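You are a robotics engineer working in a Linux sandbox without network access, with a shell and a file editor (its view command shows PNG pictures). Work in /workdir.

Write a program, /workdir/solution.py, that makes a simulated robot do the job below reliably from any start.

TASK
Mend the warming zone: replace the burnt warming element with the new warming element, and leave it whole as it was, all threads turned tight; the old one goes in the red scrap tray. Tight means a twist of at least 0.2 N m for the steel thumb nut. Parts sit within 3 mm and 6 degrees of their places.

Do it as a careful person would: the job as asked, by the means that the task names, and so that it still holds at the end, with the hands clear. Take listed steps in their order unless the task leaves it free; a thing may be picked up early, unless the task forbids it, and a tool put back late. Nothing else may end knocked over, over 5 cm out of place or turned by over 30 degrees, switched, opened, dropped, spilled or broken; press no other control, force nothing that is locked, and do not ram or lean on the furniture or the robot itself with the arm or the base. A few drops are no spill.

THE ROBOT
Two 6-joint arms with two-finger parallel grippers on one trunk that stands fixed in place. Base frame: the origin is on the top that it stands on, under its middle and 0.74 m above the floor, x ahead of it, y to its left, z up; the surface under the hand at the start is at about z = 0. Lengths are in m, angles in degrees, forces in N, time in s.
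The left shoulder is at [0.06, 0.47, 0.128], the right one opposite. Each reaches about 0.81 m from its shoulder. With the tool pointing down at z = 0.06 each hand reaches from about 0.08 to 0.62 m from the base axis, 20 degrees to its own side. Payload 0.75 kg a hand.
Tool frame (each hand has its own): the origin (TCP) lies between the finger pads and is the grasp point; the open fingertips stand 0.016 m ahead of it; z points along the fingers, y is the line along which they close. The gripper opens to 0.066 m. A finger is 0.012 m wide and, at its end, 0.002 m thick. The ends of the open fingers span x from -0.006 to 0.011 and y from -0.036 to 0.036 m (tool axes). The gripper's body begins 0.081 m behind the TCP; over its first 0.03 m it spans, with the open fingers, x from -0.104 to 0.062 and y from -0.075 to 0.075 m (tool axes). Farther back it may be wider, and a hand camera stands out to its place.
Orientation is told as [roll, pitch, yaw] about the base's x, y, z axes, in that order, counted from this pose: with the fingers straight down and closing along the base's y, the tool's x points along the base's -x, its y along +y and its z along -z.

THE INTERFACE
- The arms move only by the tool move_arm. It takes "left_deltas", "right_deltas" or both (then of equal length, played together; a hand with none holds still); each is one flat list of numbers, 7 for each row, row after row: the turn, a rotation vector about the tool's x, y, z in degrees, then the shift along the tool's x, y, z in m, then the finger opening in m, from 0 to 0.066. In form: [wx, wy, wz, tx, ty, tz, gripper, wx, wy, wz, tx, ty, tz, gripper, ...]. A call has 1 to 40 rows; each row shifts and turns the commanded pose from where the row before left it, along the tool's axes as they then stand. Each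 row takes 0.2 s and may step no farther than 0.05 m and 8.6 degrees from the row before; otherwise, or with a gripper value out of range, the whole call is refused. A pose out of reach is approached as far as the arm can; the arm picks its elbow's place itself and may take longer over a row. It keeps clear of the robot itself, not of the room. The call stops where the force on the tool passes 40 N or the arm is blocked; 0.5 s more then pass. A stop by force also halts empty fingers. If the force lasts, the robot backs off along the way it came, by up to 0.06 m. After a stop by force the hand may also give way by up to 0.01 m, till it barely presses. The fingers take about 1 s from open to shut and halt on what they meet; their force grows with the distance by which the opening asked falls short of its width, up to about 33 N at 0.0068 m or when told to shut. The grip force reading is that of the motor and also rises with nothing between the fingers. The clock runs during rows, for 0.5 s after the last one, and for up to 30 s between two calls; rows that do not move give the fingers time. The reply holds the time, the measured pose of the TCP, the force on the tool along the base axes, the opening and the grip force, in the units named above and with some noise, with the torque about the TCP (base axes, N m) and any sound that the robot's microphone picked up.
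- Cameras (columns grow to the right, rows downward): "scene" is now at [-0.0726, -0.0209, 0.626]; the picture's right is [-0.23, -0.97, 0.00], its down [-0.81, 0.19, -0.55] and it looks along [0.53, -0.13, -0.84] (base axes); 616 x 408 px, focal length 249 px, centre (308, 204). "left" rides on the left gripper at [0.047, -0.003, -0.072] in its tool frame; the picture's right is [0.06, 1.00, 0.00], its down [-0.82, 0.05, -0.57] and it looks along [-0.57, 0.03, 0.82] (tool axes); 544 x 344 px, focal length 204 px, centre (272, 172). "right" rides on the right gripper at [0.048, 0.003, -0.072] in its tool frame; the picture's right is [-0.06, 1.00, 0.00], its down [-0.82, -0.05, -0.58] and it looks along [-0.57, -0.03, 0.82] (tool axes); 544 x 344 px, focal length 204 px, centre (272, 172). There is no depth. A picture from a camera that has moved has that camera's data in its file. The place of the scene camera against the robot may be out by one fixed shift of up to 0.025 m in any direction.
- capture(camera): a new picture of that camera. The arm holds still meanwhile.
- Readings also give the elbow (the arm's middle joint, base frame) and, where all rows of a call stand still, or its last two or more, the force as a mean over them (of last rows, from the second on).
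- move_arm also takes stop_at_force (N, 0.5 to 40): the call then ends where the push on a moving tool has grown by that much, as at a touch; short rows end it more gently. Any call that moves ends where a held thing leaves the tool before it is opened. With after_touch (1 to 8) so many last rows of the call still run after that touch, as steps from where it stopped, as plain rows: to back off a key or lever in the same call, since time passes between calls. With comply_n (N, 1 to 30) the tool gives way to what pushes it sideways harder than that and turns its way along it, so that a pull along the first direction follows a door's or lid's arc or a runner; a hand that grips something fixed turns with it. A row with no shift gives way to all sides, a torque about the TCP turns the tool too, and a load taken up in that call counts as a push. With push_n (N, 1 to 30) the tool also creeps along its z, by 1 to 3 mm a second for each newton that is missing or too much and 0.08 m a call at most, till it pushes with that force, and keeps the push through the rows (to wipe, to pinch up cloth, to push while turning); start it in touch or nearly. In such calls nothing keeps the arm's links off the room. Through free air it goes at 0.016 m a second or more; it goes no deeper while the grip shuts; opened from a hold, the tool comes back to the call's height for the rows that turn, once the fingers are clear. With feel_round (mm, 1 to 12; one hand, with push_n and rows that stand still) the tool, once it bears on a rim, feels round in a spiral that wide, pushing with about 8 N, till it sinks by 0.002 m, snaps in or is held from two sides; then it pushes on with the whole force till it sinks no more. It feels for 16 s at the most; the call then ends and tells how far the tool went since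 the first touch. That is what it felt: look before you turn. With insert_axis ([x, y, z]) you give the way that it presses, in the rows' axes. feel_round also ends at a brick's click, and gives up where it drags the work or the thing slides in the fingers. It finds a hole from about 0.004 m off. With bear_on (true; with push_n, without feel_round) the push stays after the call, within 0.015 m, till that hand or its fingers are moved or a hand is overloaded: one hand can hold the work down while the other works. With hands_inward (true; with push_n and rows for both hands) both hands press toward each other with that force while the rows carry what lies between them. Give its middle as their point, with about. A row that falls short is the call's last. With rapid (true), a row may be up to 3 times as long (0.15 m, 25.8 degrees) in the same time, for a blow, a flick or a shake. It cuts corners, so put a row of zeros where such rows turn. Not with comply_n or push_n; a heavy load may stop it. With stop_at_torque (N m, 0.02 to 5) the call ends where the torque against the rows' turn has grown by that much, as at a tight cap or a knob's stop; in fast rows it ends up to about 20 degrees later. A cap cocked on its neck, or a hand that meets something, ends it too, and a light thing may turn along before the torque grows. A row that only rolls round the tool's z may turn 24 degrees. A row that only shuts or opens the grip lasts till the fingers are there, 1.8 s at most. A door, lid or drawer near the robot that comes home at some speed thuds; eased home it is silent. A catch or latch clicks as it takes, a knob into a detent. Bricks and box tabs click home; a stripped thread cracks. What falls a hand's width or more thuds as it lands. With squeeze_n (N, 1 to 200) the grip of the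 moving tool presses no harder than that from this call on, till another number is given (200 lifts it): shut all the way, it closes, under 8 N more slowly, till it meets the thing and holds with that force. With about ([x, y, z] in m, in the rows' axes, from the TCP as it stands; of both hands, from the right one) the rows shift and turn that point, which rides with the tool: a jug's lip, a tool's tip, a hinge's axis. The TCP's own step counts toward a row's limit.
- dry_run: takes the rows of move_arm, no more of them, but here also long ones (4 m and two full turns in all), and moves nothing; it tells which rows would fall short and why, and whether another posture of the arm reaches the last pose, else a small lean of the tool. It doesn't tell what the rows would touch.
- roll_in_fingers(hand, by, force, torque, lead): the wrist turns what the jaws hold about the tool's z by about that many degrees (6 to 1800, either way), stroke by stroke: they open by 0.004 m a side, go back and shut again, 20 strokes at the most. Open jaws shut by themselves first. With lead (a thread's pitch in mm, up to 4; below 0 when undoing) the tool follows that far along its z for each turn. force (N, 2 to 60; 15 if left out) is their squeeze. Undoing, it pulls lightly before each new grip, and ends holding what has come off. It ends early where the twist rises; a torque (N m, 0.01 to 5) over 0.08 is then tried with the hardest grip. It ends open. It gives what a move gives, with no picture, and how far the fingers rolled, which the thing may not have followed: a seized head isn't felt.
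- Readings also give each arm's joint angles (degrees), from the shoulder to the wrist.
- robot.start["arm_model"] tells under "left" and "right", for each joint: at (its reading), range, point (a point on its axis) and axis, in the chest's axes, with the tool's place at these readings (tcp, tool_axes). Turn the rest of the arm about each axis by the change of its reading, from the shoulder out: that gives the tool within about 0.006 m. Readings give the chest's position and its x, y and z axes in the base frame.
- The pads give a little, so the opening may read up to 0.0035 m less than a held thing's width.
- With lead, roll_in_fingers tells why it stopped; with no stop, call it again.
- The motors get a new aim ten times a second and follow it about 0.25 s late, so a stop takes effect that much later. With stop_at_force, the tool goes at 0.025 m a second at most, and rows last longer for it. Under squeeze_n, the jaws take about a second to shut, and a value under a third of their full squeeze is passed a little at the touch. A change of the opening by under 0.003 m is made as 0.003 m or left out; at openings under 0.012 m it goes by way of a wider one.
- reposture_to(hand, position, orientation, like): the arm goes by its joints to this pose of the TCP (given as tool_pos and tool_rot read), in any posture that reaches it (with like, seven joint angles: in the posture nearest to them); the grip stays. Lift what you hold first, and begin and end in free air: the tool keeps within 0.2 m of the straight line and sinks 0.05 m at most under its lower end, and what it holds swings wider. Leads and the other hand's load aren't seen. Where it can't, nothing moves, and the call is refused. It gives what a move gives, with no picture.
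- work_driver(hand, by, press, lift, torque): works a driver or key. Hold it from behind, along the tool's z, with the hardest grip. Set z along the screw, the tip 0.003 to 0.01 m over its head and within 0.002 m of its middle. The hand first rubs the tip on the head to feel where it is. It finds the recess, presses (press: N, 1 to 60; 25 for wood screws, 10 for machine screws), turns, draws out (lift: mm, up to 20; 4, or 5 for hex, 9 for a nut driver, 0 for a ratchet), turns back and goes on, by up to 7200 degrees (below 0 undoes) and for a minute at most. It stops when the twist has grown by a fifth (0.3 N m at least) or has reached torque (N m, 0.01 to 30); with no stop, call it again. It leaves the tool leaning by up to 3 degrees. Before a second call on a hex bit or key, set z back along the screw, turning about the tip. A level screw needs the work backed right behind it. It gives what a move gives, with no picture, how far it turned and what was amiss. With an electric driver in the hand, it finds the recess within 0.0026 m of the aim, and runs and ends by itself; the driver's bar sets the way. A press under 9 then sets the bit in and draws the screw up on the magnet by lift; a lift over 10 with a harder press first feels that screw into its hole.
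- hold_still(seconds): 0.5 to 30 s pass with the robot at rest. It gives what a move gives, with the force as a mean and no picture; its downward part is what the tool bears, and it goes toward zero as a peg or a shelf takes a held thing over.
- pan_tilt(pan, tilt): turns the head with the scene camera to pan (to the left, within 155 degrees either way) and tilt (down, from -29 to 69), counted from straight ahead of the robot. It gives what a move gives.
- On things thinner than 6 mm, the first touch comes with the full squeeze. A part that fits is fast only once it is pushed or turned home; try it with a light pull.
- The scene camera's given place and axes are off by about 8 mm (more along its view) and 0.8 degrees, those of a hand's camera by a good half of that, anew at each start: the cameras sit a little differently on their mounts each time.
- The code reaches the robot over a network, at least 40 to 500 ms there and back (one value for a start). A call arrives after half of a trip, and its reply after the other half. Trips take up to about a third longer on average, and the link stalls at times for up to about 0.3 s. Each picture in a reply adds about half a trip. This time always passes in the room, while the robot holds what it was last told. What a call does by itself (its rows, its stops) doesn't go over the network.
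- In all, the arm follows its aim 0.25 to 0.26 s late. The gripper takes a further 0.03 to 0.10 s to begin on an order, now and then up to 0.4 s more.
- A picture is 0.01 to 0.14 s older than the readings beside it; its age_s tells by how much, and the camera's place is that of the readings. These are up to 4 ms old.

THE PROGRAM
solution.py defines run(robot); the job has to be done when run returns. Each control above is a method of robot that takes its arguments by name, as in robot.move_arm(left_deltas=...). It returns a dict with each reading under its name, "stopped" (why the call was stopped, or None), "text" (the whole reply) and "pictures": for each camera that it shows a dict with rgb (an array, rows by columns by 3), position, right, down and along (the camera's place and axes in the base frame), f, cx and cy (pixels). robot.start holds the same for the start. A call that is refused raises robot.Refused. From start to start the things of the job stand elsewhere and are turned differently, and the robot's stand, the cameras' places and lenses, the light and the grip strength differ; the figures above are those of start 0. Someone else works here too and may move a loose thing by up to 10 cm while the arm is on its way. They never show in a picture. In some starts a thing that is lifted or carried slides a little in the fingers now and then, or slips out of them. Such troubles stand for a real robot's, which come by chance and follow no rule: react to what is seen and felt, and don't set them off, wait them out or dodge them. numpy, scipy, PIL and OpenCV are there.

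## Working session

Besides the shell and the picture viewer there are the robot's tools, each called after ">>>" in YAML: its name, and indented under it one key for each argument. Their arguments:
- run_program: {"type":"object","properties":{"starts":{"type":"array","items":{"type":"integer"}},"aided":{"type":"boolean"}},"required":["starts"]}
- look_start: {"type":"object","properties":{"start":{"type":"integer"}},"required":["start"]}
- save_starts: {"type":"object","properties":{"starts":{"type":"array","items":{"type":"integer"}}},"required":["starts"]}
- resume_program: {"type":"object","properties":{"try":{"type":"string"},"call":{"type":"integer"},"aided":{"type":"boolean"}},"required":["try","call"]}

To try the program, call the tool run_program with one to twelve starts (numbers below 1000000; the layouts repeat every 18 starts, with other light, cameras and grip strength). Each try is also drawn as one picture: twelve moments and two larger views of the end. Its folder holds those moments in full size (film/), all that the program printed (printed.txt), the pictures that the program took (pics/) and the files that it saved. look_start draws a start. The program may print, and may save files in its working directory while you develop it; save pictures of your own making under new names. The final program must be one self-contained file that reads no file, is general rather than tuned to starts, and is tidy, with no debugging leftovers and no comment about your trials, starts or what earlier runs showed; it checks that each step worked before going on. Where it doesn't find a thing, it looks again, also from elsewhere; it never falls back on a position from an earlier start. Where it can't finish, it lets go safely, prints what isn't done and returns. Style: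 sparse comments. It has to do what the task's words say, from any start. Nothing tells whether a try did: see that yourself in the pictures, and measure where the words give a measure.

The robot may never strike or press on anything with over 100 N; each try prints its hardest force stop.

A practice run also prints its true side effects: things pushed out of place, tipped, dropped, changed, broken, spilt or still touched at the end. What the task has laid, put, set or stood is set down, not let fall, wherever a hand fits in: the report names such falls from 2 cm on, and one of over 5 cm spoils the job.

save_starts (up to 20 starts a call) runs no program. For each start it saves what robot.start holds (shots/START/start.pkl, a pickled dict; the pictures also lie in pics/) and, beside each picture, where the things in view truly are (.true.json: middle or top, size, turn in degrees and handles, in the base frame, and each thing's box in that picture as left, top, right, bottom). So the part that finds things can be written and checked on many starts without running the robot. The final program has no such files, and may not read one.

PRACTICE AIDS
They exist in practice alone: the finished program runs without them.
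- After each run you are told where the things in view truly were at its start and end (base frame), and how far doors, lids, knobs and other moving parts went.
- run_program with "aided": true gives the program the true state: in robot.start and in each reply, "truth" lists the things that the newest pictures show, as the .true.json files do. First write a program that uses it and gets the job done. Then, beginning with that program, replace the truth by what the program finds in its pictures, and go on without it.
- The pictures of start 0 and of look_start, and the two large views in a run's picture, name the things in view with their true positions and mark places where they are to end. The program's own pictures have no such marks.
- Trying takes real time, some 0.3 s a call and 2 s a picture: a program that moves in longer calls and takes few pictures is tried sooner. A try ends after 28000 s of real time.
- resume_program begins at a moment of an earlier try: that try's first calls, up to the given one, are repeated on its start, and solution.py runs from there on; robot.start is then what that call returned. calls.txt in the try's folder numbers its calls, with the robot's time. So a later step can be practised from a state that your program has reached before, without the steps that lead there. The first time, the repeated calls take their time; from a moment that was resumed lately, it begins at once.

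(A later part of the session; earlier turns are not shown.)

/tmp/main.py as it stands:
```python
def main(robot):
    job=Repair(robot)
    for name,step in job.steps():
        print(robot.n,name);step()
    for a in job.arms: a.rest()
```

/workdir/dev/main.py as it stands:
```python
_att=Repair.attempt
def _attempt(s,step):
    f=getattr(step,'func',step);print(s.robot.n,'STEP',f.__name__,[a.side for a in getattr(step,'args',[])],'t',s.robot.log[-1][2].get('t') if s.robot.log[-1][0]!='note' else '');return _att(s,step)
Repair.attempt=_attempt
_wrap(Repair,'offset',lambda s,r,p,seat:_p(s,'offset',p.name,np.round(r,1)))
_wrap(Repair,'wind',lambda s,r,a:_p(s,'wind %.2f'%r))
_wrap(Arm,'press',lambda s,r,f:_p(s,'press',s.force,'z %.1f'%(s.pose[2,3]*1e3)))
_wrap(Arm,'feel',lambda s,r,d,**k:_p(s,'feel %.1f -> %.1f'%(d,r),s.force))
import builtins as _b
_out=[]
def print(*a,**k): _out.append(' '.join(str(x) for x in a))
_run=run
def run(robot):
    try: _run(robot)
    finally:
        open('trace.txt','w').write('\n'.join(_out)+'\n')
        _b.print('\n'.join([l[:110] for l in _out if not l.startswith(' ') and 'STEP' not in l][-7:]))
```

>>> resume_program:
  try: "019_start18"
  call: 426
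  aided: true

```text
start 18: the program ran to its end; ended at 875 s after 154 calls; force stops 0; side effects: none; picture: runs/021_start18/film.png
truly, at the start (base frame, m): new warming element middle [0.197, 0.26, 0.015], turned -35.0 degrees; hold-down clamp middle [0.283, 0.097, 0.049], turned -90.0 degrees; hold-down clamp middle [0.283, -0.066, 0.049], turned 90.0 degrees; heat limiter middle [0.299, 0.015, 0.041], turned -90.0 degrees; steel thumb nut middle [0.283, 0.11, 0.062], turned -90.0 degrees; steel thumb nut middle [0.283, -0.08, 0.062], turned -90.0 degrees; burnt warming element middle [0.275, 0.015, 0.029], turned -90.0 degrees; red scrap tray top [0.304, -0.334, 0.004], turned -107.0 degrees; warming zone leaflet middle [0.524, 0.049, 0.133], turned -89.0 degrees; red scrap tray middle [0.304, -0.334, 0.015], turned -107.0 degrees
truly, at the end (base frame, m): new warming element middle [0.275, 0.014, 0.029], turned -90.0 degrees; hold-down clamp middle [0.297, 0.109, 0.053], turned 0.0 degrees; hold-down clamp middle [0.296, -0.08, 0.053], turned -1.0 degrees; heat limiter middle [0.299, 0.015, 0.041], turned -90.0 degrees; steel thumb nut middle [0.283, 0.11, 0.067], turned 128.0 degrees; steel thumb nut middle [0.283, -0.08, 0.067], turned 136.0 degrees; burnt warming element middle [0.304, -0.344, 0.019], turned -63.0 degrees; red scrap tray top [0.305, -0.334, 0.004], turned -108.0 degrees; red scrap tray middle [0.305, -0.334, 0.015], turned -108.0 degrees; white burner switch middle [0.333, -0.559, 0.026], turned -84.0 degrees; white burner switch middle [0.238, -0.56, 0.026], turned -97.0 degrees; red pilot light middle [0.413, -0.613, 0.018], turned 90.0 degrees; warming zone leaflet middle [0.524, 0.049, 0.133],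 turned -89.0 degrees; brown burner switch middle [0.333, -0.645, 0.026], turned -93.0 degrees; lamp holder middle [0.413, -0.635, 0.01], turned -90.0 degrees; orange pilot light middle [0.413, -0.657, 0.018], turned 90.0 degrees
The warming zone is mended.
```

```bash
cd /workdir && ls && cat dev/build.sh && wc -l src/*
```

```text
data
dev
pics
runs
shots
snap
solution.py
src
start0
#!/bin/bash
# [X=dev/drops.py] build.sh [run call] : dev build with logger + trace
cd /workdir; cat src/[1-6]*.py dev/logger.py dev/trace.py $X dev/main.py > solution.py
[ -n "$1" ] && echo "_RESUME=('$1',$2)" >> solution.py
python3 -c "import solution"; date
  193 src/10_geom.py
   85 src/20_parts.py
  366 src/30_vision.py
  357 src/40_arm.py
  432 src/50_job.py
  350 src/60_steps.py
 1783 total
```

```bash
cd /workdir && cat src/10_geom.py src/20_parts.py src/30_vision.py
```

```text
"""Replace the burnt element of the warming zone with the new one."""
from contextlib import suppress
from functools import partial, reduce
from itertools import product

import cv2
import numpy as np
from scipy.linalg import block_diag
from scipy.ndimage import gaussian_filter1d, maximum_filter1d
from scipy.spatial.transform import Rotation

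MM = 1e-3
UP = np.array([0.0, 0.0, 1.0])
DOWNWARD = np.diag([-1.0, 1.0, -1.0])


# ---------------------------------------------------------------- geometry

def frame(p=(0, 0, 0), R=None):
    T = np.eye(4)
    T[:3, 3] = p
    if R is not None:
        T[:3, :3] = R
    return T


def euler(roll=0.0, pitch=0.0, yaw=0.0):
    return Rotation.from_euler("xyz", [roll, pitch, yaw], degrees=True).as_matrix()


def at(x=0.0, y=0.0, z=0.0, roll=0.0, pitch=0.0, yaw=0.0):
    """A pose from millimetres and degrees."""
    return frame(np.array([x, y, z]) * MM, euler(roll, pitch, yaw))


def inv(T):
    return frame(-T[:3, :3].T @ T[:3, 3], T[:3, :3].T)


def apply(T, points):
    return np.asarray(points) @ T[:3, :3].T + T[:3, 3]


def unit(v):
    return v / (np.linalg.norm(v, axis=-1, keepdims=True) + 1e-12)


def wrap(angle, period=360.0):
    return (angle + period / 2) % period - period / 2


def yaw_of(T):
    return float(np.degrees(np.arctan2(T[1, 0], T[0, 0])))


def tilt_of(T):
    return float(np.degrees(np.arccos(np.clip(T[2, 2], -1, 1))))


def rotvec(R):
    return Rotation.from_matrix(R).as_rotvec()


def twist(v):
    """A pose from a shift and a rotation vector."""
    return frame(v[:3], Rotation.from_rotvec(v[3:]).as_matrix())


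def untwist(T):
    return np.r_[T[:3, 3], rotvec(T[:3, :3])]


def raised(T, height):
    return frame(UP * height) @ T


class Box:
    def __init__(self, x, y, z, pose=None, n=8, edges="all", rounded=0.0):
        span = np.array([x, y, z], float) * MM
        self.rounded = rounded * MM
        self.half = np.abs(span[:, 1] - span[:, 0]) / 2
        self.pose = (np.eye(4) if pose is None else pose) @ frame(span.mean(1))
        s = (np.arange(n) + 0.5) / n * 1.8 - 0.9
        levels = {"all": (-1, 0, 1), "upper": (0, 1), "lower": (-1, 0), "level": (-1, 1), "top": (1,),
                  "none": ()}[edges]
        points, tangents, faces = [], [], []
        for k in range(3):
            i, j = (k + 1) % 3, (k + 2) % 3
            for a in (-1, 1):
                for b in (-1, 1):
                    ni, nj = a * np.eye(3)[i], b * np.eye(3)[j]
                    if (ni + nj)[2] not in levels:
                        continue
                    points += list((ni + nj + s[:, None] * np.eye(3)[k]) * (self.half - self.rounded))
                    tangents += [np.eye(3)[k]] * n
                    faces += [[ni, nj]] * n
        self.points = np.reshape(points, (-1, 3))
        self.tangents = np.reshape(tangents, (-1, 3))
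        self.faces = np.reshape(faces, (-1, 2, 3))

    def outline(self, eye):
        facing = np.einsum("nfk,nk->nf", self.faces, unit(eye - self.points))
        if not self.rounded:
            return self.points, self.tangents, facing.max(1) > 0.03
        grazed = np.einsum("nf,nfk->nk", unit(np.abs(facing[:, ::-1])), self.faces)
        return self.points + self.rounded * grazed, self.tangents, facing.prod(1) < 0

    def hides(self, eye, points):
        rays = points - eye
        rays[np.abs(rays) < 1e-9] = 1e-9
        half = self.half - 0.15 * MM - self.rounded
        a, b = (-half - eye) / rays, (half - eye) / rays
        near, far = np.minimum(a, b).max(1), np.maximum(a, b).min(1)
        return (near < far) & (near < 0.995) & (far > 0)

    def distance(self, points):
        return np.linalg.norm(np.maximum(np.abs(points) - self.half, 0), axis=1)


class Cylinder:
    def __init__(self, radius, z, pose=None, n=32, bore=0.0, edges="all", sides=4):
        self.radius, self.bore, self.half = radius * MM, bore * MM, (z[1] - z[0]) * MM / 2
        self.pose = (np.eye(4) if pose is None else pose) @ at(z=(z[0] + z[1]) / 2)
        self.n, self.edges, self.sides = n, edges, sides

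    def outline(self, eye):
        rings = {"all": (1, -1), "upper": (1,), "top": (1,), "sides": (), "none": ()}[self.edges]
        parts = [(np.zeros((0, 3)), np.zeros((0, 3)), np.zeros(0, bool))]
        for end in rings:
            for radius in (self.radius, self.bore)[:1 + (self.bore > 0)]:
                n = self.n if radius > self.radius / 2 else self.n // 2
                a = (np.arange(n) + 0.5) * 2 * np.pi / n
                out = np.c_[np.cos(a), np.sin(a), 0 * a]
                points = out * radius + UP * end * self.half
                seen = np.full(n, eye[2] * end > self.half)
                if radius == self.radius:
                    seen |= (out * (eye - points)).sum(1) > 0
                parts.append((points, np.cross(UP, out), seen))
        if self.edges in ("all", "upper", "sides"):
            off = np.hypot(eye[0], eye[1])
            s = ((np.arange(self.sides) + 0.5) / self.sides * 1.8 - 0.9) * self.half
            for side in (-1, 1):
                a = np.arctan2(eye[1], eye[0]) + side * np.arccos(min(1.0, self.radius / (off + 1e-9)))
                points = self.radius * np.array([np.cos(a), np.sin(a), 0]) + s[:, None] * UP
                parts.append((points, np.tile(UP, (self.sides, 1)), np.full(self.sides, off > 1.3 * self.radius)))
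        return [np.concatenate(column) for column in zip(*parts)]

    def hides(self, eye, points):
        rays = points - eye
        rays[np.abs(rays) < 1e-9] = 1e-9

        def through(radius):
            a, b = (rays[:, :2] ** 2).sum(1), rays[:, :2] @ eye[:2]
            root = np.sqrt(np.maximum(b * b - a * (eye[:2] @ eye[:2] - radius ** 2), 0))
            return (-b - root) / a, (-b + root) / a

        ends = (np.array([[-1], [1]]) * (self.half - 0.15 * MM) - eye[2]) / rays[:, 2]
        enter, leave = through(self.radius - 0.15 * MM)
        near = np.maximum(np.maximum(enter, ends.min(0)), 0)
        far = np.minimum(np.minimum(leave, ends.max(0)), 0.995)
        hit = near < far
        if self.bore:
            enter, leave = through(self.bore + 0.15 * MM)
            hit &= (near < enter) | (far > leave)
        return hit

    def distance(self, points):
        r = np.hypot(points[:, 0], points[:, 1])
        beside = np.maximum(np.maximum(r - self.radius, self.bore - r), 0)
        return np.hypot(beside, np.maximum(np.abs(points[:, 2]) - self.half, 0))


def outline(solids, pose, eye):
    """Edge samples of a thing in its own frame: points, tangents, whether they face the eye, and their solid."""
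    parts = []
    for i, solid in enumerate(solids):
        points, tangents, seen = solid.outline(apply(inv(pose @ solid.pose), eye))
        parts.append((apply(solid.pose, points), tangents @ solid.pose[:3, :3].T, seen, np.full(len(seen), i)))
    return [np.concatenate(column) for column in zip(*parts)]


def hidden(things, eye, points):
    mask = np.zeros(len(points), bool)
    for solids, pose in things:
        for solid in solids:
            back = inv(pose @ solid.pose)
            mask |= solid.hides(apply(back, eye), apply(back, points))
    return mask


def clearance(things, points):
    return np.min([solid.distance(apply(inv(pose @ solid.pose), points)) for solids, pose in things
                   for solid in solids], axis=0)


# ---------------------------------------------------------------- shapes, in millimetres

def ring(radius, z, n=16):
    a = np.radians(np.linspace(-150, 150, n))
    return np.c_[radius * np.cos(a), radius * np.sin(a), np.full(n, z)]


def border(x, y, z, grow, n):
    """Points along the four sides of a rectangle, moved outward by grow."""
    s = (np.arange(n) + 0.5) / n
    return np.array([p for k in s for end, sign in ((0, -1), (1, 1))
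                     for p in ((x[end] + sign * grow, y[0] + k * (y[1] - y[0]), z),
                               (x[0] + k * (x[1] - x[0]), y[end] + sign * grow, z))])


class Shape:
    """Solids for fitting edges, and marks for searching: points with more of a tint than the points beside them."""

    def __init__(self, solids, marks=(), underside=(), cell=8.0, yaws=np.arange(0, 360, 20)):
        self.solids, self.cell, self.yaws = solids, cell * MM, yaws
        self.underside = np.reshape(underside, (-1, 3)) * MM
        self.marks = [(tint, np.array(points, np.float32) * MM) for tint, *points in marks]


STUD_Y, PITCH = 95.0, 1.0
ELEMENT_SEAT, LIMITER_SEAT = at(z=14), at(x=84, z=33.5)
CLAMP_Z, CHEEK, NUT_Z = 44.0, 4.0, 54.0
PIN = 8.5
LIMITER_REST = at(z=PIN, pitch=-8)

PLATE = ((-92, 98), (-120, 120))
BOARD = Shape(
    [Box(*PLATE, (12, 14), n=70, edges="top"), Box((73.2, 95.1), (-19.9, 19.9), (14, 33.5), n=6)]
    + [Cylinder(2.0, (32.5, 33.51), at(84.1, y), n=8, edges="top") for y in (-9, 9)]
    + [Box((-14.3, 14.3), (-11.9, 11.9), (14, 44), at(y=y), n=5, edges="lower") for y in (-STUD_Y, STUD_Y)]
    + [Box((66, 68.5), (-10, 10), (14, 21.4), at(yaw=a), n=1) for a in (45, 135, 225, 315)]
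    + [Box((-102, 108), (-132, 132), (0, 12), edges="none")],
    [("grey", border(*PLATE, 14, -d, 6), border(*PLATE, 12, d, 6)) for d in (5, 14)],
    cell=10, yaws=np.arange(-85, 90, 5))

ELEMENT = [Cylinder(65, (0, 20), bore=55.7, edges="none"), Cylinder(56, (0, 8), edges="none"),
           Cylinder(63.9, (20, 30), n=90, bore=55.7, edges="top"),
           Box((-80.4, -60), (-17.5, 17.5), (2, 15), n=12, edges="upper"),
           *(Box((-78.5, -68.7), (y - 3, y + 3), (14, 15.1), n=3, edges="top") for y in (-9, 9))]
TERMINAL_MARKS = [("light", [(x, y, 14) for x in (-71, -77) for y in (-15, -15, 0, 0, 15, 15)],
                   [p for x in (-71, -77)
                    for p in ((x, -27, 8), (-92, -14, 8), (x, -40, 8), (x, 40, 8), (-92, 14, 8), (x, 27, 8))]),
                  ("grey", [(x, y, 15) for x in (-72, -74.5, -77) for y in (-15, -2, 2, 15)],
                   [(x, y, 15) for x in (-72, -74.5, -77) for y in (-9, -9, 9, 9)])]
DISH = np.r_[ring(65, 0, 40), ring(35, 0, 8), border((-81, -60), (-18, 18), 0, 0, 4)]
NEW_ELEMENT = Shape(ELEMENT, [("light", ring(60, 30), ring(70, 30)), ("light", ring(60, 30), ring(95, 15)),
                              ("dark", ring(80, 20), ring(60, 30)), *TERMINAL_MARKS], DISH)
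BURNT_ELEMENT = Shape(ELEMENT, [("dark", ring(60, 30), ring(72, 30)), ("dark", ring(45, 28), ring(92, 15)),
                                *TERMINAL_MARKS], DISH)

HEAD = ((-11, 11), (-19, 19))
ROD_Z = 14.1
LIMITER = Shape([Box(*HEAD, (0.1, 22.5), n=18, rounded=2),
                 Cylinder(2.17, (11, 147), at(z=ROD_Z, pitch=-90), n=10, edges="upper", sides=36),
                 *(Cylinder(2, (-PIN, 0), at(y=y), edges="sides", sides=5) for y in (-9, 9))],
                [("pale", border((-7, 7), (-5, 5), 0, 0, 3), border(*HEAD, 0, 14, 3)),
                 ("pale", *([(x, y, 0) for x in np.linspace(-28, -142, 14)] for y in (0, -7, 7)))],
                [*border(*HEAD, 0, 0, 4), *border(*HEAD, 22, 0, 4), (0, -9, -PIN), (0, 9, -PIN),
                 *((x, 0, 12) for x in range(-148, -10, 8))],
                cell=5, yaws=np.arange(0, 360, 6))

WALL = ((-94.5, 94.5), (-94.5, 94.5))
TRAY = Shape([Box(*WALL, (1, 30), n=24, edges="level")],
             [("red", border(*WALL, z, -d, 6), border(*WALL, z, d, 6)) for z, d in ((0, 6), (30, 6), (15, 25))],
             cell=12, yaws=np.arange(-45, 45, 6))

NUT = Shape([Cylinder(12.5, (0, 15.2), bore=3.05)])
CLAMP = Shape([Box((-11.8, 39.2), (-11, 11), (0, 9.9), n=10)])

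ROBOT = [Cylinder(52, (0, 70)), Cylinder(32, (0, 700))] + [Cylinder(100, (0, 160), at(60, y)) for y in (-470, 470)]
BACKDROP = [Box((0, 300), (-450, 450), (0, 400), at(x=125, pitch=30)), Box((-900, 900), (-900, 900), (-90, 15))]
PALM = np.r_[border((-85, 62), (-70, 70), -85, 0, 7), border((-27, 26), (-55, 55), -48, 0, 5)] * MM
FINGER_EDGES = [((6.8, -0.1, 16), (-2.8, -0.1, 16), (0, -1, 0), np.linspace(0.15, 0.85, 6)),
                ((-2.8, -0.1, 16), (-19.3, 4.5, -30), (0, -1, 0), np.linspace(0.05, 1, 20)),
                ((6.8, 2.2, 16), (13.2, 15.5, -15), (1, 0, 0), np.linspace(0.05, 1, 20))]
FINGER_HULLS = [[(6.8, 0, 16), (-2.8, 0, 16), (6.8, 2.4, 16), (-26.5, 6.6, -50), (18.4, 26.2, -40), (23.5, 4.6, -30),
                 (-10, 40, -50)],
                [(23, 4.6, -30), (23, 60, -30), (26, 6, -45), (26, 60, -45), (-26.5, 6.6, -50), (-26.5, 60, -50)]]


# ---------------------------------------------------------------- pictures

def sample(image, uv, how=cv2.INTER_LINEAR):
    uv = np.ascontiguousarray(uv, np.float32)
    return np.concatenate([cv2.remap(image, part[..., 0], part[..., 1], how, borderMode=cv2.BORDER_REPLICATE)
                           for part in np.array_split(uv, len(uv) // 20000 + 1)])


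def warmth(rgb):
    return (rgb[..., 0] - rgb[..., 2]) / (rgb.sum(-1) + 10)


def strongest(steps, slope, weight):
    """Sub-pixel place and height of the best weighted peak in each row."""
    peaks = np.zeros_like(slope)
    middle = slope[:, 1:-1]
    peaks[:, 1:-1] = np.where((middle > slope[:, :-2]) & (middle >= slope[:, 2:]), middle, 0)
    peaks *= weight > 0
    i = np.clip((np.sqrt(np.maximum(peaks, 0)) * weight).argmax(1), 1, len(steps) - 2)
    k = np.arange(len(slope))
    a, b, c = slope[k, i - 1], slope[k, i], slope[k, i + 1]
    return steps[i] + np.clip(0.25 * (a - c) / (a - 2 * b + c - 1e-9), -0.5, 0.5), peaks[k, i]


class View:
    """A picture and the believed pose of its camera."""

    def __init__(self, picture):
        self.rgb = np.asarray(picture["rgb"], np.float32)
        self.smooth = cv2.GaussianBlur(self.rgb, (0, 0), 0.6)
        self.f = picture["f"]
        self.centre = np.array([picture["cx"], picture["cy"]]) - 0.5
        axes = np.array([picture["right"], picture["down"], picture["along"]]).T
        self.pose = frame(picture["position"], Rotation.from_matrix(axes).as_matrix())
        self.blocked = np.zeros(self.rgb.shape[:2], bool)
        red, green, blue = cv2.split(np.log(self.smooth + 15))
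        self.tints = {"grey": (blue - red) / 0.35, "red": (red - green) / 0.5, "dark": -red / 0.5,
                      "light": np.maximum(blue, 4.2) / 0.4, "pale": np.maximum(green + np.minimum(red, blue), 8.6) / 0.6}
        du, dv = (cv2.Sobel(self.smooth, -1, *order, scale=1 / 8) for order in ((1, 0), (0, 1)))
        tensor = np.dstack([(du * du - dv * dv).sum(2), (2 * du * dv).sum(2), (du * du + dv * dv).sum(2)])
        tensor = cv2.GaussianBlur(tensor, (0, 0), 0.8)
        self.grain = tensor[..., :2] / (tensor[..., 2:] + 50)

    @property
    def eye(self):
        return self.pose[:3, 3]

    def pixels(self, local):
        return local[..., :2] / np.maximum(local[..., 2:], 1e-3) * self.f + self.centre

    def project(self, points):
        return self.pixels(apply(inv(self.pose), points))

    def ground(self, uv, height):
        rays = np.concatenate([(uv - self.centre) / self.f, np.ones_like(uv[..., :1])], -1) @ self.pose[:3, :3].T
        return self.eye + rays * (height - self.eye[2]) / np.minimum(rays[..., 2:], -1e-3)
< truncated lines 337-352 >
...tangents * 1e-4) - uv)[..., ::-1] * [1, -1]
        if outward is not None:
            normals *= np.sign(((self.project(points + outward * MM) - uv) * normals).sum(-1, keepdims=True))
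        return uv, normals

    def profiles(self, uv, normals, reach):
        steps = np.arange(-reach - 3, reach + 3.01, 0.5)
        across = uv[:, None] + normals[:, None] * steps[:, None]
        along = (normals[:, ::-1] * [1, -1])[:, None]
        return steps, sum(sample(self.smooth, across + k * along, cv2.INTER_CUBIC) for k in (-1, 0, 1)) / 3

    def edges(self, uv, normals, reach, kind="any"):
        """Offset and strength of the picture's edge near each sample, along its normal."""
        if not len(uv):
            return np.zeros(0), np.zeros(0)
        steps, colour = self.profiles(uv, normals, reach)
        if kind == "red":
            colour = 60 * np.clip(np.log((colour[..., :1] + 15) / (np.abs(colour[..., 1:2]) + 15)), 0.35, 0.7)
        slope = gaussian_filter1d(colour, 1.0, axis=1, order=1) * 2
        weight = np.exp(-2.0 * (steps / reach) ** 2) * (np.abs(steps) <= reach) * np.ones((len(uv), 1))
        inner, outer = np.roll(colour, 5, 1), np.roll(colour, -5, 1)
        if kind == "plate":
            weight *= (warmth(outer) - warmth(inner) > 0.06) & (warmth(inner) < 0.6 * warmth(outer))
        elif kind == "finger":
            weight *= (inner.max(2) < 85) & (slope.sum(2) > 0)
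        return strongest(steps, np.linalg.norm(slope, axis=2), weight)

    def spots(self, poses, points):
        """Pixels of a thing's points at each of many poses."""
        T = inv(self.pose)[:3].astype(np.float32) @ np.asarray(poses, np.float32)
        local = (T[:, :, :3].reshape(-1, 3) @ points.T.astype(np.float32)).reshape(len(T), 3, -1) + T[:, :, 3:]
        return self.pixels(local.transpose(0, 2, 1))

    def facing_rod(self, poses):
        """Frames on the limiter's rod that face the camera; its marks are set out in these."""
        poses = np.array(poses, np.float32)
        rod, origin = poses[:, :3, 0], poses[:, :3, 3] + ROD_Z * MM * poses[:, :3, 2]
        across = unit(np.cross(self.eye - origin, rod))
        poses[:, :3] = np.stack([rod, across, np.cross(rod, across), origin], -1)
        return poses

    def likeness(self, shape, poses):
        """How well the picture's tints bear out a shape at each pose, up to 1."""
        scores = []
        open_sight = np.pad(~self.blocked[1:-1, 1:-1], 1).astype(np.float32)
        for part in np.array_split(poses, len(poses) // 10000 + 1):
            part = self.facing_rod(part) if shape is LIMITER else part
            total, seen, count = np.zeros(len(part)), np.zeros(len(part)), 1e-6
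            for tint, points in shape.marks:
                uv = self.spots(part, points.reshape(-1, 3))
                inside, *beside = np.split(sample(self.tints[tint], uv), len(points), 1)
                shown = reduce(np.minimum, np.split(sample(open_sight, uv), len(points), 1))
                total += (np.tanh(inside - reduce(np.maximum, beside)) * shown).sum(1)
                seen += shown.sum(1)
                count += shown.shape[1]
            scores.append(total / (0.6 * seen + 0.4 * count))
        return np.concatenate(scores)

    def contour(self, shape, poses, about):
        """How well the picture's edges run along a shape's outline at poses near a given one, up to 1."""
        points, tangents, seen, _ = outline(shape.solids, about, self.eye)
        seen &= ~hidden([(shape.solids, about)], self.eye, apply(about, points))
        uv = self.spots(poses, points[seen])
        du, dv = np.moveaxis(unit(self.spots(poses, points[seen] + MM * tangents[seen]) - uv), -1, 0)
        grain, shown = sample(self.grain, uv), self.shows(uv)
        along = grain[..., 0] * (dv * dv - du * du) - grain[..., 1] * 2 * du * dv
        return (along * shown).sum(1) / (0.6 * shown.sum(1) + 0.4 * seen.sum())

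    def jacobian(self, pose, points, normals):
        """Pixels along the normals for a small twist of a thing in its own frame."""
        to_camera = inv(self.pose) @ pose
        local = apply(to_camera, points)
        pull = np.c_[normals, -(normals * local[:, :2]).sum(1) / local[:, 2]] * self.f / local[:, 2:]
        pull = pull @ to_camera[:3, :3]
        return np.c_[pull, np.cross(points, pull)]

    def match(self, shape, pose, others, reach, shift):
        """For each sample of a shape's outline in sight: Jacobian, normal, solid, and the edge found beside it."""
        points, tangents, facing, solid = outline(shape.solids, pose, self.eye)
        world, R = apply(pose, points), pose[:3, :3]
        seen = facing & self.shows(self.project(world))
        seen[seen] = ~hidden([(shape.solids, pose), *others], self.eye, world[seen])
        if shape is BOARD:
            rim = np.flatnonzero(seen & (solid == 0))
            groups = [("plate", rim, shape.solids[0].faces[rim].sum(1) * [1, 1, 0] @ R.T),
                      ("any", seen & (solid > 0) & (reach <= 6), None)]
        else:
            groups = [("red" if shape is TRAY else "any", seen, None)]
        rows = []
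        for kind, chosen, outward in groups:
            uv, normals = self.normals(world[chosen], tangents[chosen] @ R.T, outward)
            rows.append((self.jacobian(pose, points[chosen], normals), normals, solid[chosen],
                         *self.edges(uv + shift, normals, reach, kind)))
        return [np.concatenate(column) for column in zip(*rows)]


def spread(shift, turn):
    """Covariance of a twist from deviations in millimetres and degrees."""
    return np.diag(np.r_[np.ones(3) * shift * MM, np.radians(np.ones(3) * turn)] ** 2)


def adjoint(T):
    R, p = T[:3, :3], T[:3, 3]
    return np.block([[R, np.cross(p, R.T).T], [np.zeros((3, 3)), R]])


def robust_step(J, offsets, trust, prior, drift, scale):
    step = np.zeros(len(prior))
    for widen in (3, 2, 1.4, 1, 1, 1):
        weight = trust / (1 + ((J @ step - offsets) / (scale * widen)) ** 2) ** 2 / max(scale, 0.7) ** 2
        information = J.T @ (J * weight[:, None])
        step = np.linalg.solve(information + prior, J.T @ (weight * offsets) - prior @ drift)
    return step, information


def likeness(views, shape, poses):
    return np.mean([view.likeness(shape, poses) for view in views], axis=0)


def resemblance(views, shape, poses, about):
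    return 0.6 * likeness(views, shape, poses) + np.mean([view.contour(shape, poses, about) for view in views], axis=0)


class Fit:
    """A shape laid on the edges of pictures, from a guess with the given covariance.

    All pictures but the last may be shifted by a pixel or so to agree with it.
    """

    def __init__(self, views, shape, guess, covariance, others=(), reaches=(5, 3, 2, 2), start=None):
        shifts, slots = np.zeros(2 * len(views)), np.eye(len(views))[:, :-1]
        prior = block_diag(np.linalg.inv(covariance), np.eye(len(shifts) - 2) * 4)
        self.pose = guess if start is None else start
        for reach in reaches:
            rows = []
            for view, shift, slot in zip(views, shifts.reshape(-1, 2), slots):
                J, normals, *found = view.match(shape, self.pose, others, reach, shift)
                rows.append((np.c_[J, np.kron(slot, normals)], *found))
            J, solid, offsets, strength = (np.concatenate(column) for column in zip(*rows))
            trust = np.clip((strength - 2) / 6, 0, 1)
            drift = np.r_[untwist(inv(guess) @ self.pose), shifts[:-2]]
            step, self.information = robust_step(J, offsets, trust, prior, drift, reach / 3)
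            self.pose = self.pose @ twist(step[:6])
            shifts[:-2] += step[6:]
        agreement = trust * np.exp(-((J @ step - offsets) / 0.9) ** 2)
        self.seen = len(offsets)
        self.support = agreement.sum()
        self.share = self.support / max(self.seen, 20)
        self.weakest = ((np.bincount(solid, agreement, 1) + 3) / (np.bincount(solid, None, 1) + 3)).min()
        self.likeness = float(likeness(views, shape, [self.pose])[0])
        self.merit = 1.4 * self.share + 0.6 * self.likeness


def lying(shape, rest, x, y):
    """A grid of poses over a stretch of the table, in every direction."""
    cells = np.stack(np.meshgrid(np.arange(*x, shape.cell), np.arange(*y, shape.cell)), -1).reshape(-1, 1, 2)
    poses = np.tile(np.array([at(yaw=a) @ rest for a in shape.yaws], np.float32), (len(cells), 1, 1, 1))
    poses[..., :2, 3] += cells
    return poses.reshape(-1, 4, 4)


def scattered(pose, covariance, n, seed=0):
    v = np.random.default_rng(seed).standard_normal((n, 6)) @ np.linalg.cholesky(covariance).T
    v[0] = 0
    steps = np.tile(np.eye(4), (n, 1, 1))
    steps[:, :3, :3], steps[:, :3, 3] = Rotation.from_rotvec(v[:, 3:]).as_matrix(), v[:, :3]
    return pose @ steps


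def apart(a, b, lever=0.06):
    return np.linalg.norm(untwist(inv(a) @ b) * np.repeat([1, lever], 3))


def polish(views, shape, guess, covariance, others):
    """The best fit near a guess."""
    pose = guess
    for k, scale in enumerate((0.7, 0.5, 0.35, 0.25, 0.15)):
        near = scattered(pose, covariance * scale ** 2, 300, k)
        pose = near[resemblance(views, shape, near, pose).argmax()]
    return best(Fit(views, shape, guess, covariance, others, reaches, pose) for reaches in ((8, 5, 3, 2, 2), (3, 2, 2)))


def best(fits):
    return max(fits, key=lambda fit: fit.merit)


def likeliest(views, shape, poses):
    return poses[np.argsort(-likeness(views, shape, poses))[:600]]


def distinct(shape, poses, keep):
    """The first few poses that are well apart."""
    kept = []
    for pose in poses:
        pose = twist(untwist(pose.astype(float)))
        if all(apart(pose, other) > 1.8 * shape.cell for other in kept):
            kept.append(pose)
        if len(kept) == keep:
            break
    return kept


def search(views, shape, poses, covariance, others=(), keep=5):
    """The best fit of a shape, starting from those of the poses that look most like it."""
    starts = distinct(shape, likeliest(views, shape, poses), keep)
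    return best(polish(views, shape, pose, covariance, others) for pose in starts)


def rolled(angle, axis=12.0):
    return at(z=axis, roll=angle) @ at(z=-axis)


def pins_agree(view, pose):
    """From -1 to 1: whether brass shows on the limiter's underside and not on its top."""
    score = 0.0
    for z, outward in ((0.0, -1), (22.5, 1)):
        facing = max(0.0, outward * unit(apply(inv(pose), view.eye))[2])
        pins = [[(x, y + side, z + outward * 2) for x in (-2, 0, 2) for y in (-2, 0, 2)] for side in (0, -9, 9)]
        ceramic, *pins = sample(view.tints["grey"], view.project(apply(pose, np.array(pins) * MM)))
        brass = np.clip(np.median(ceramic) - np.min(pins, axis=1), 0, 1).mean()
        score += facing ** 2 * outward * (1 - 2 * brass)
    return score


def best_turn(views, shape, fit, others):
    """The fit tried again with the limiter rolled about its rod, or the element tipped up and spun about its axis."""
    if shape is LIMITER:
        fits = [polish(views, shape, fit.pose @ rolled(a), spread(2.5, [12, 2.5, 2.5]), others)
                for a in range(0, 360, 30)]
        return max([fit, *fits], key=lambda fit: fit.merit + 0.15 * np.mean([pins_agree(v, fit.pose) for v in views]))
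    tips = [at(yaw=a) @ at(x=60, pitch=12) @ at(x=-60, yaw=-a) for a in range(0, 360, 45)]
    fit = best([fit, *(polish(views, shape, fit.pose @ tip, spread(3, [4, 4, 2]), others) for tip in tips)])
    spun = likeliest(views, shape, fit.pose @ np.array([at(yaw=a) for a in np.arange(0, 360, 1.5)]))
    fits = [polish(views, shape, pose, spread(1.5, [1.5, 1.5, 3]), others) for pose in distinct(shape, spun, 3)]
    return max([fit, *fits], key=lambda fit: fit.merit + fit.likeness)


def follow(view, shape, guess, hold):
    """The fit of a held thing, which may have slid between the fingers."""
    A = adjoint(inv(hold))
    round_axis = spread(0, [0, 0, 6]) * (shape is not LIMITER)
    firm = A @ spread([1.5, 0.7, 1.5], [1, 1.5, 0.7]) @ A.T + round_axis / 16
    loose = spread([6, 0.7, 6], [1, 12, 1.5]) if shape is LIMITER else spread([1.5, 0.7, 6], [2, 12, 1.5])
    loose = A @ loose @ A.T + round_axis
    fit = Fit([view], shape, guess, firm)
    near = scattered(guess, loose, 4000)
    near = distinct(shape, near[np.argsort(-view.contour(shape, near, guess))[:600]], 4)
    other = best(polish([view], shape, pose, loose / 4, ()) for pose in near)
    other = Fit([view], shape, guess, loose, reaches=(3, 2, 2), start=other.pose)
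    return other if other.support > 1.06 * fit.support + 2 and other.share > fit.share + 0.04 else fit


def finger_edges(width):
    points, tangents, outward = [], [], []
    for mirror in ([1, 1, 1], [1, -1, 1]):
        for a, b, out, steps in FINGER_EDGES:
            a, b = ((np.array(end) * MM + [0, width / 2, 0]) * mirror for end in (a, b))
            points += list(a + (b - a) * steps[:, None])
            tangents += [unit(b - a)] * len(steps)
            outward += [np.multiply(out, mirror)] * len(steps)
    return np.array(points), np.array(tangents), np.array(outward, float)


def finger_mask(view, mount, width):
    mask = np.zeros(view.blocked.shape, np.uint8)
    for mirror in ([1, 1, 1], [1, -1, 1]):
        for hull in FINGER_HULLS:
            uv = view.pixels(apply(inv(mount), (np.array(hull) * MM + [0, width / 2, 0]) * mirror))
            cv2.fillConvexPoly(mask, cv2.convexHull(uv.round().astype(np.int32)), 1)
    return cv2.dilate(mask, np.ones((7, 7), np.uint8)) > 0


def find_mount(view, nominal, width):
    """The camera's pose on the hand, from the fingers' outline, and the share of the outline that agrees."""
    points, tangents, outward = finger_edges(width)
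    view.pose = nominal
    normals = view.normals(points, tangents, outward)[1]
    across, along = np.arange(-12, 12.1), np.arange(-20, 20.1, 2)
    shifts = np.stack(np.meshgrid(across, across, along), -1).reshape(-1, 3) * MM
    uv = view.pixels(apply(inv(nominal), points) - shifts[:, None])
    light = np.log(cv2.GaussianBlur(view.rgb.max(2), (0, 0), 1.5) + 10)
    contrast = np.clip(sample(light, uv + 2 * normals) - sample(light, uv - 2 * normals), -0.6, 0.6)
    view.pose = nominal @ frame(shifts[(contrast @ np.exp(points[:, 2] / 0.015)).argmax()])
    A = adjoint(nominal)
    prior = np.linalg.inv(A @ spread(8, 0.6) @ A.T)
    for reach in (10, 6, 4, 3, 2, 2):
        uv, normals = view.normals(points, tangents, outward)
        offsets, strength = view.edges(uv, normals, reach, "finger")
        trust = np.clip((strength - 4) / 8, 0, 1) * view.shows(uv)
        J = view.jacobian(np.eye(4), points, normals)
        step, _ = robust_step(J, offsets, trust, prior, untwist(nominal @ inv(view.pose)), reach / 3)
        view.pose = inv(twist(step)) @ view.pose
    return view.pose, (trust * (np.abs(J @ step - offsets) < 0.5)).sum() / view.shows(uv).sum()
```

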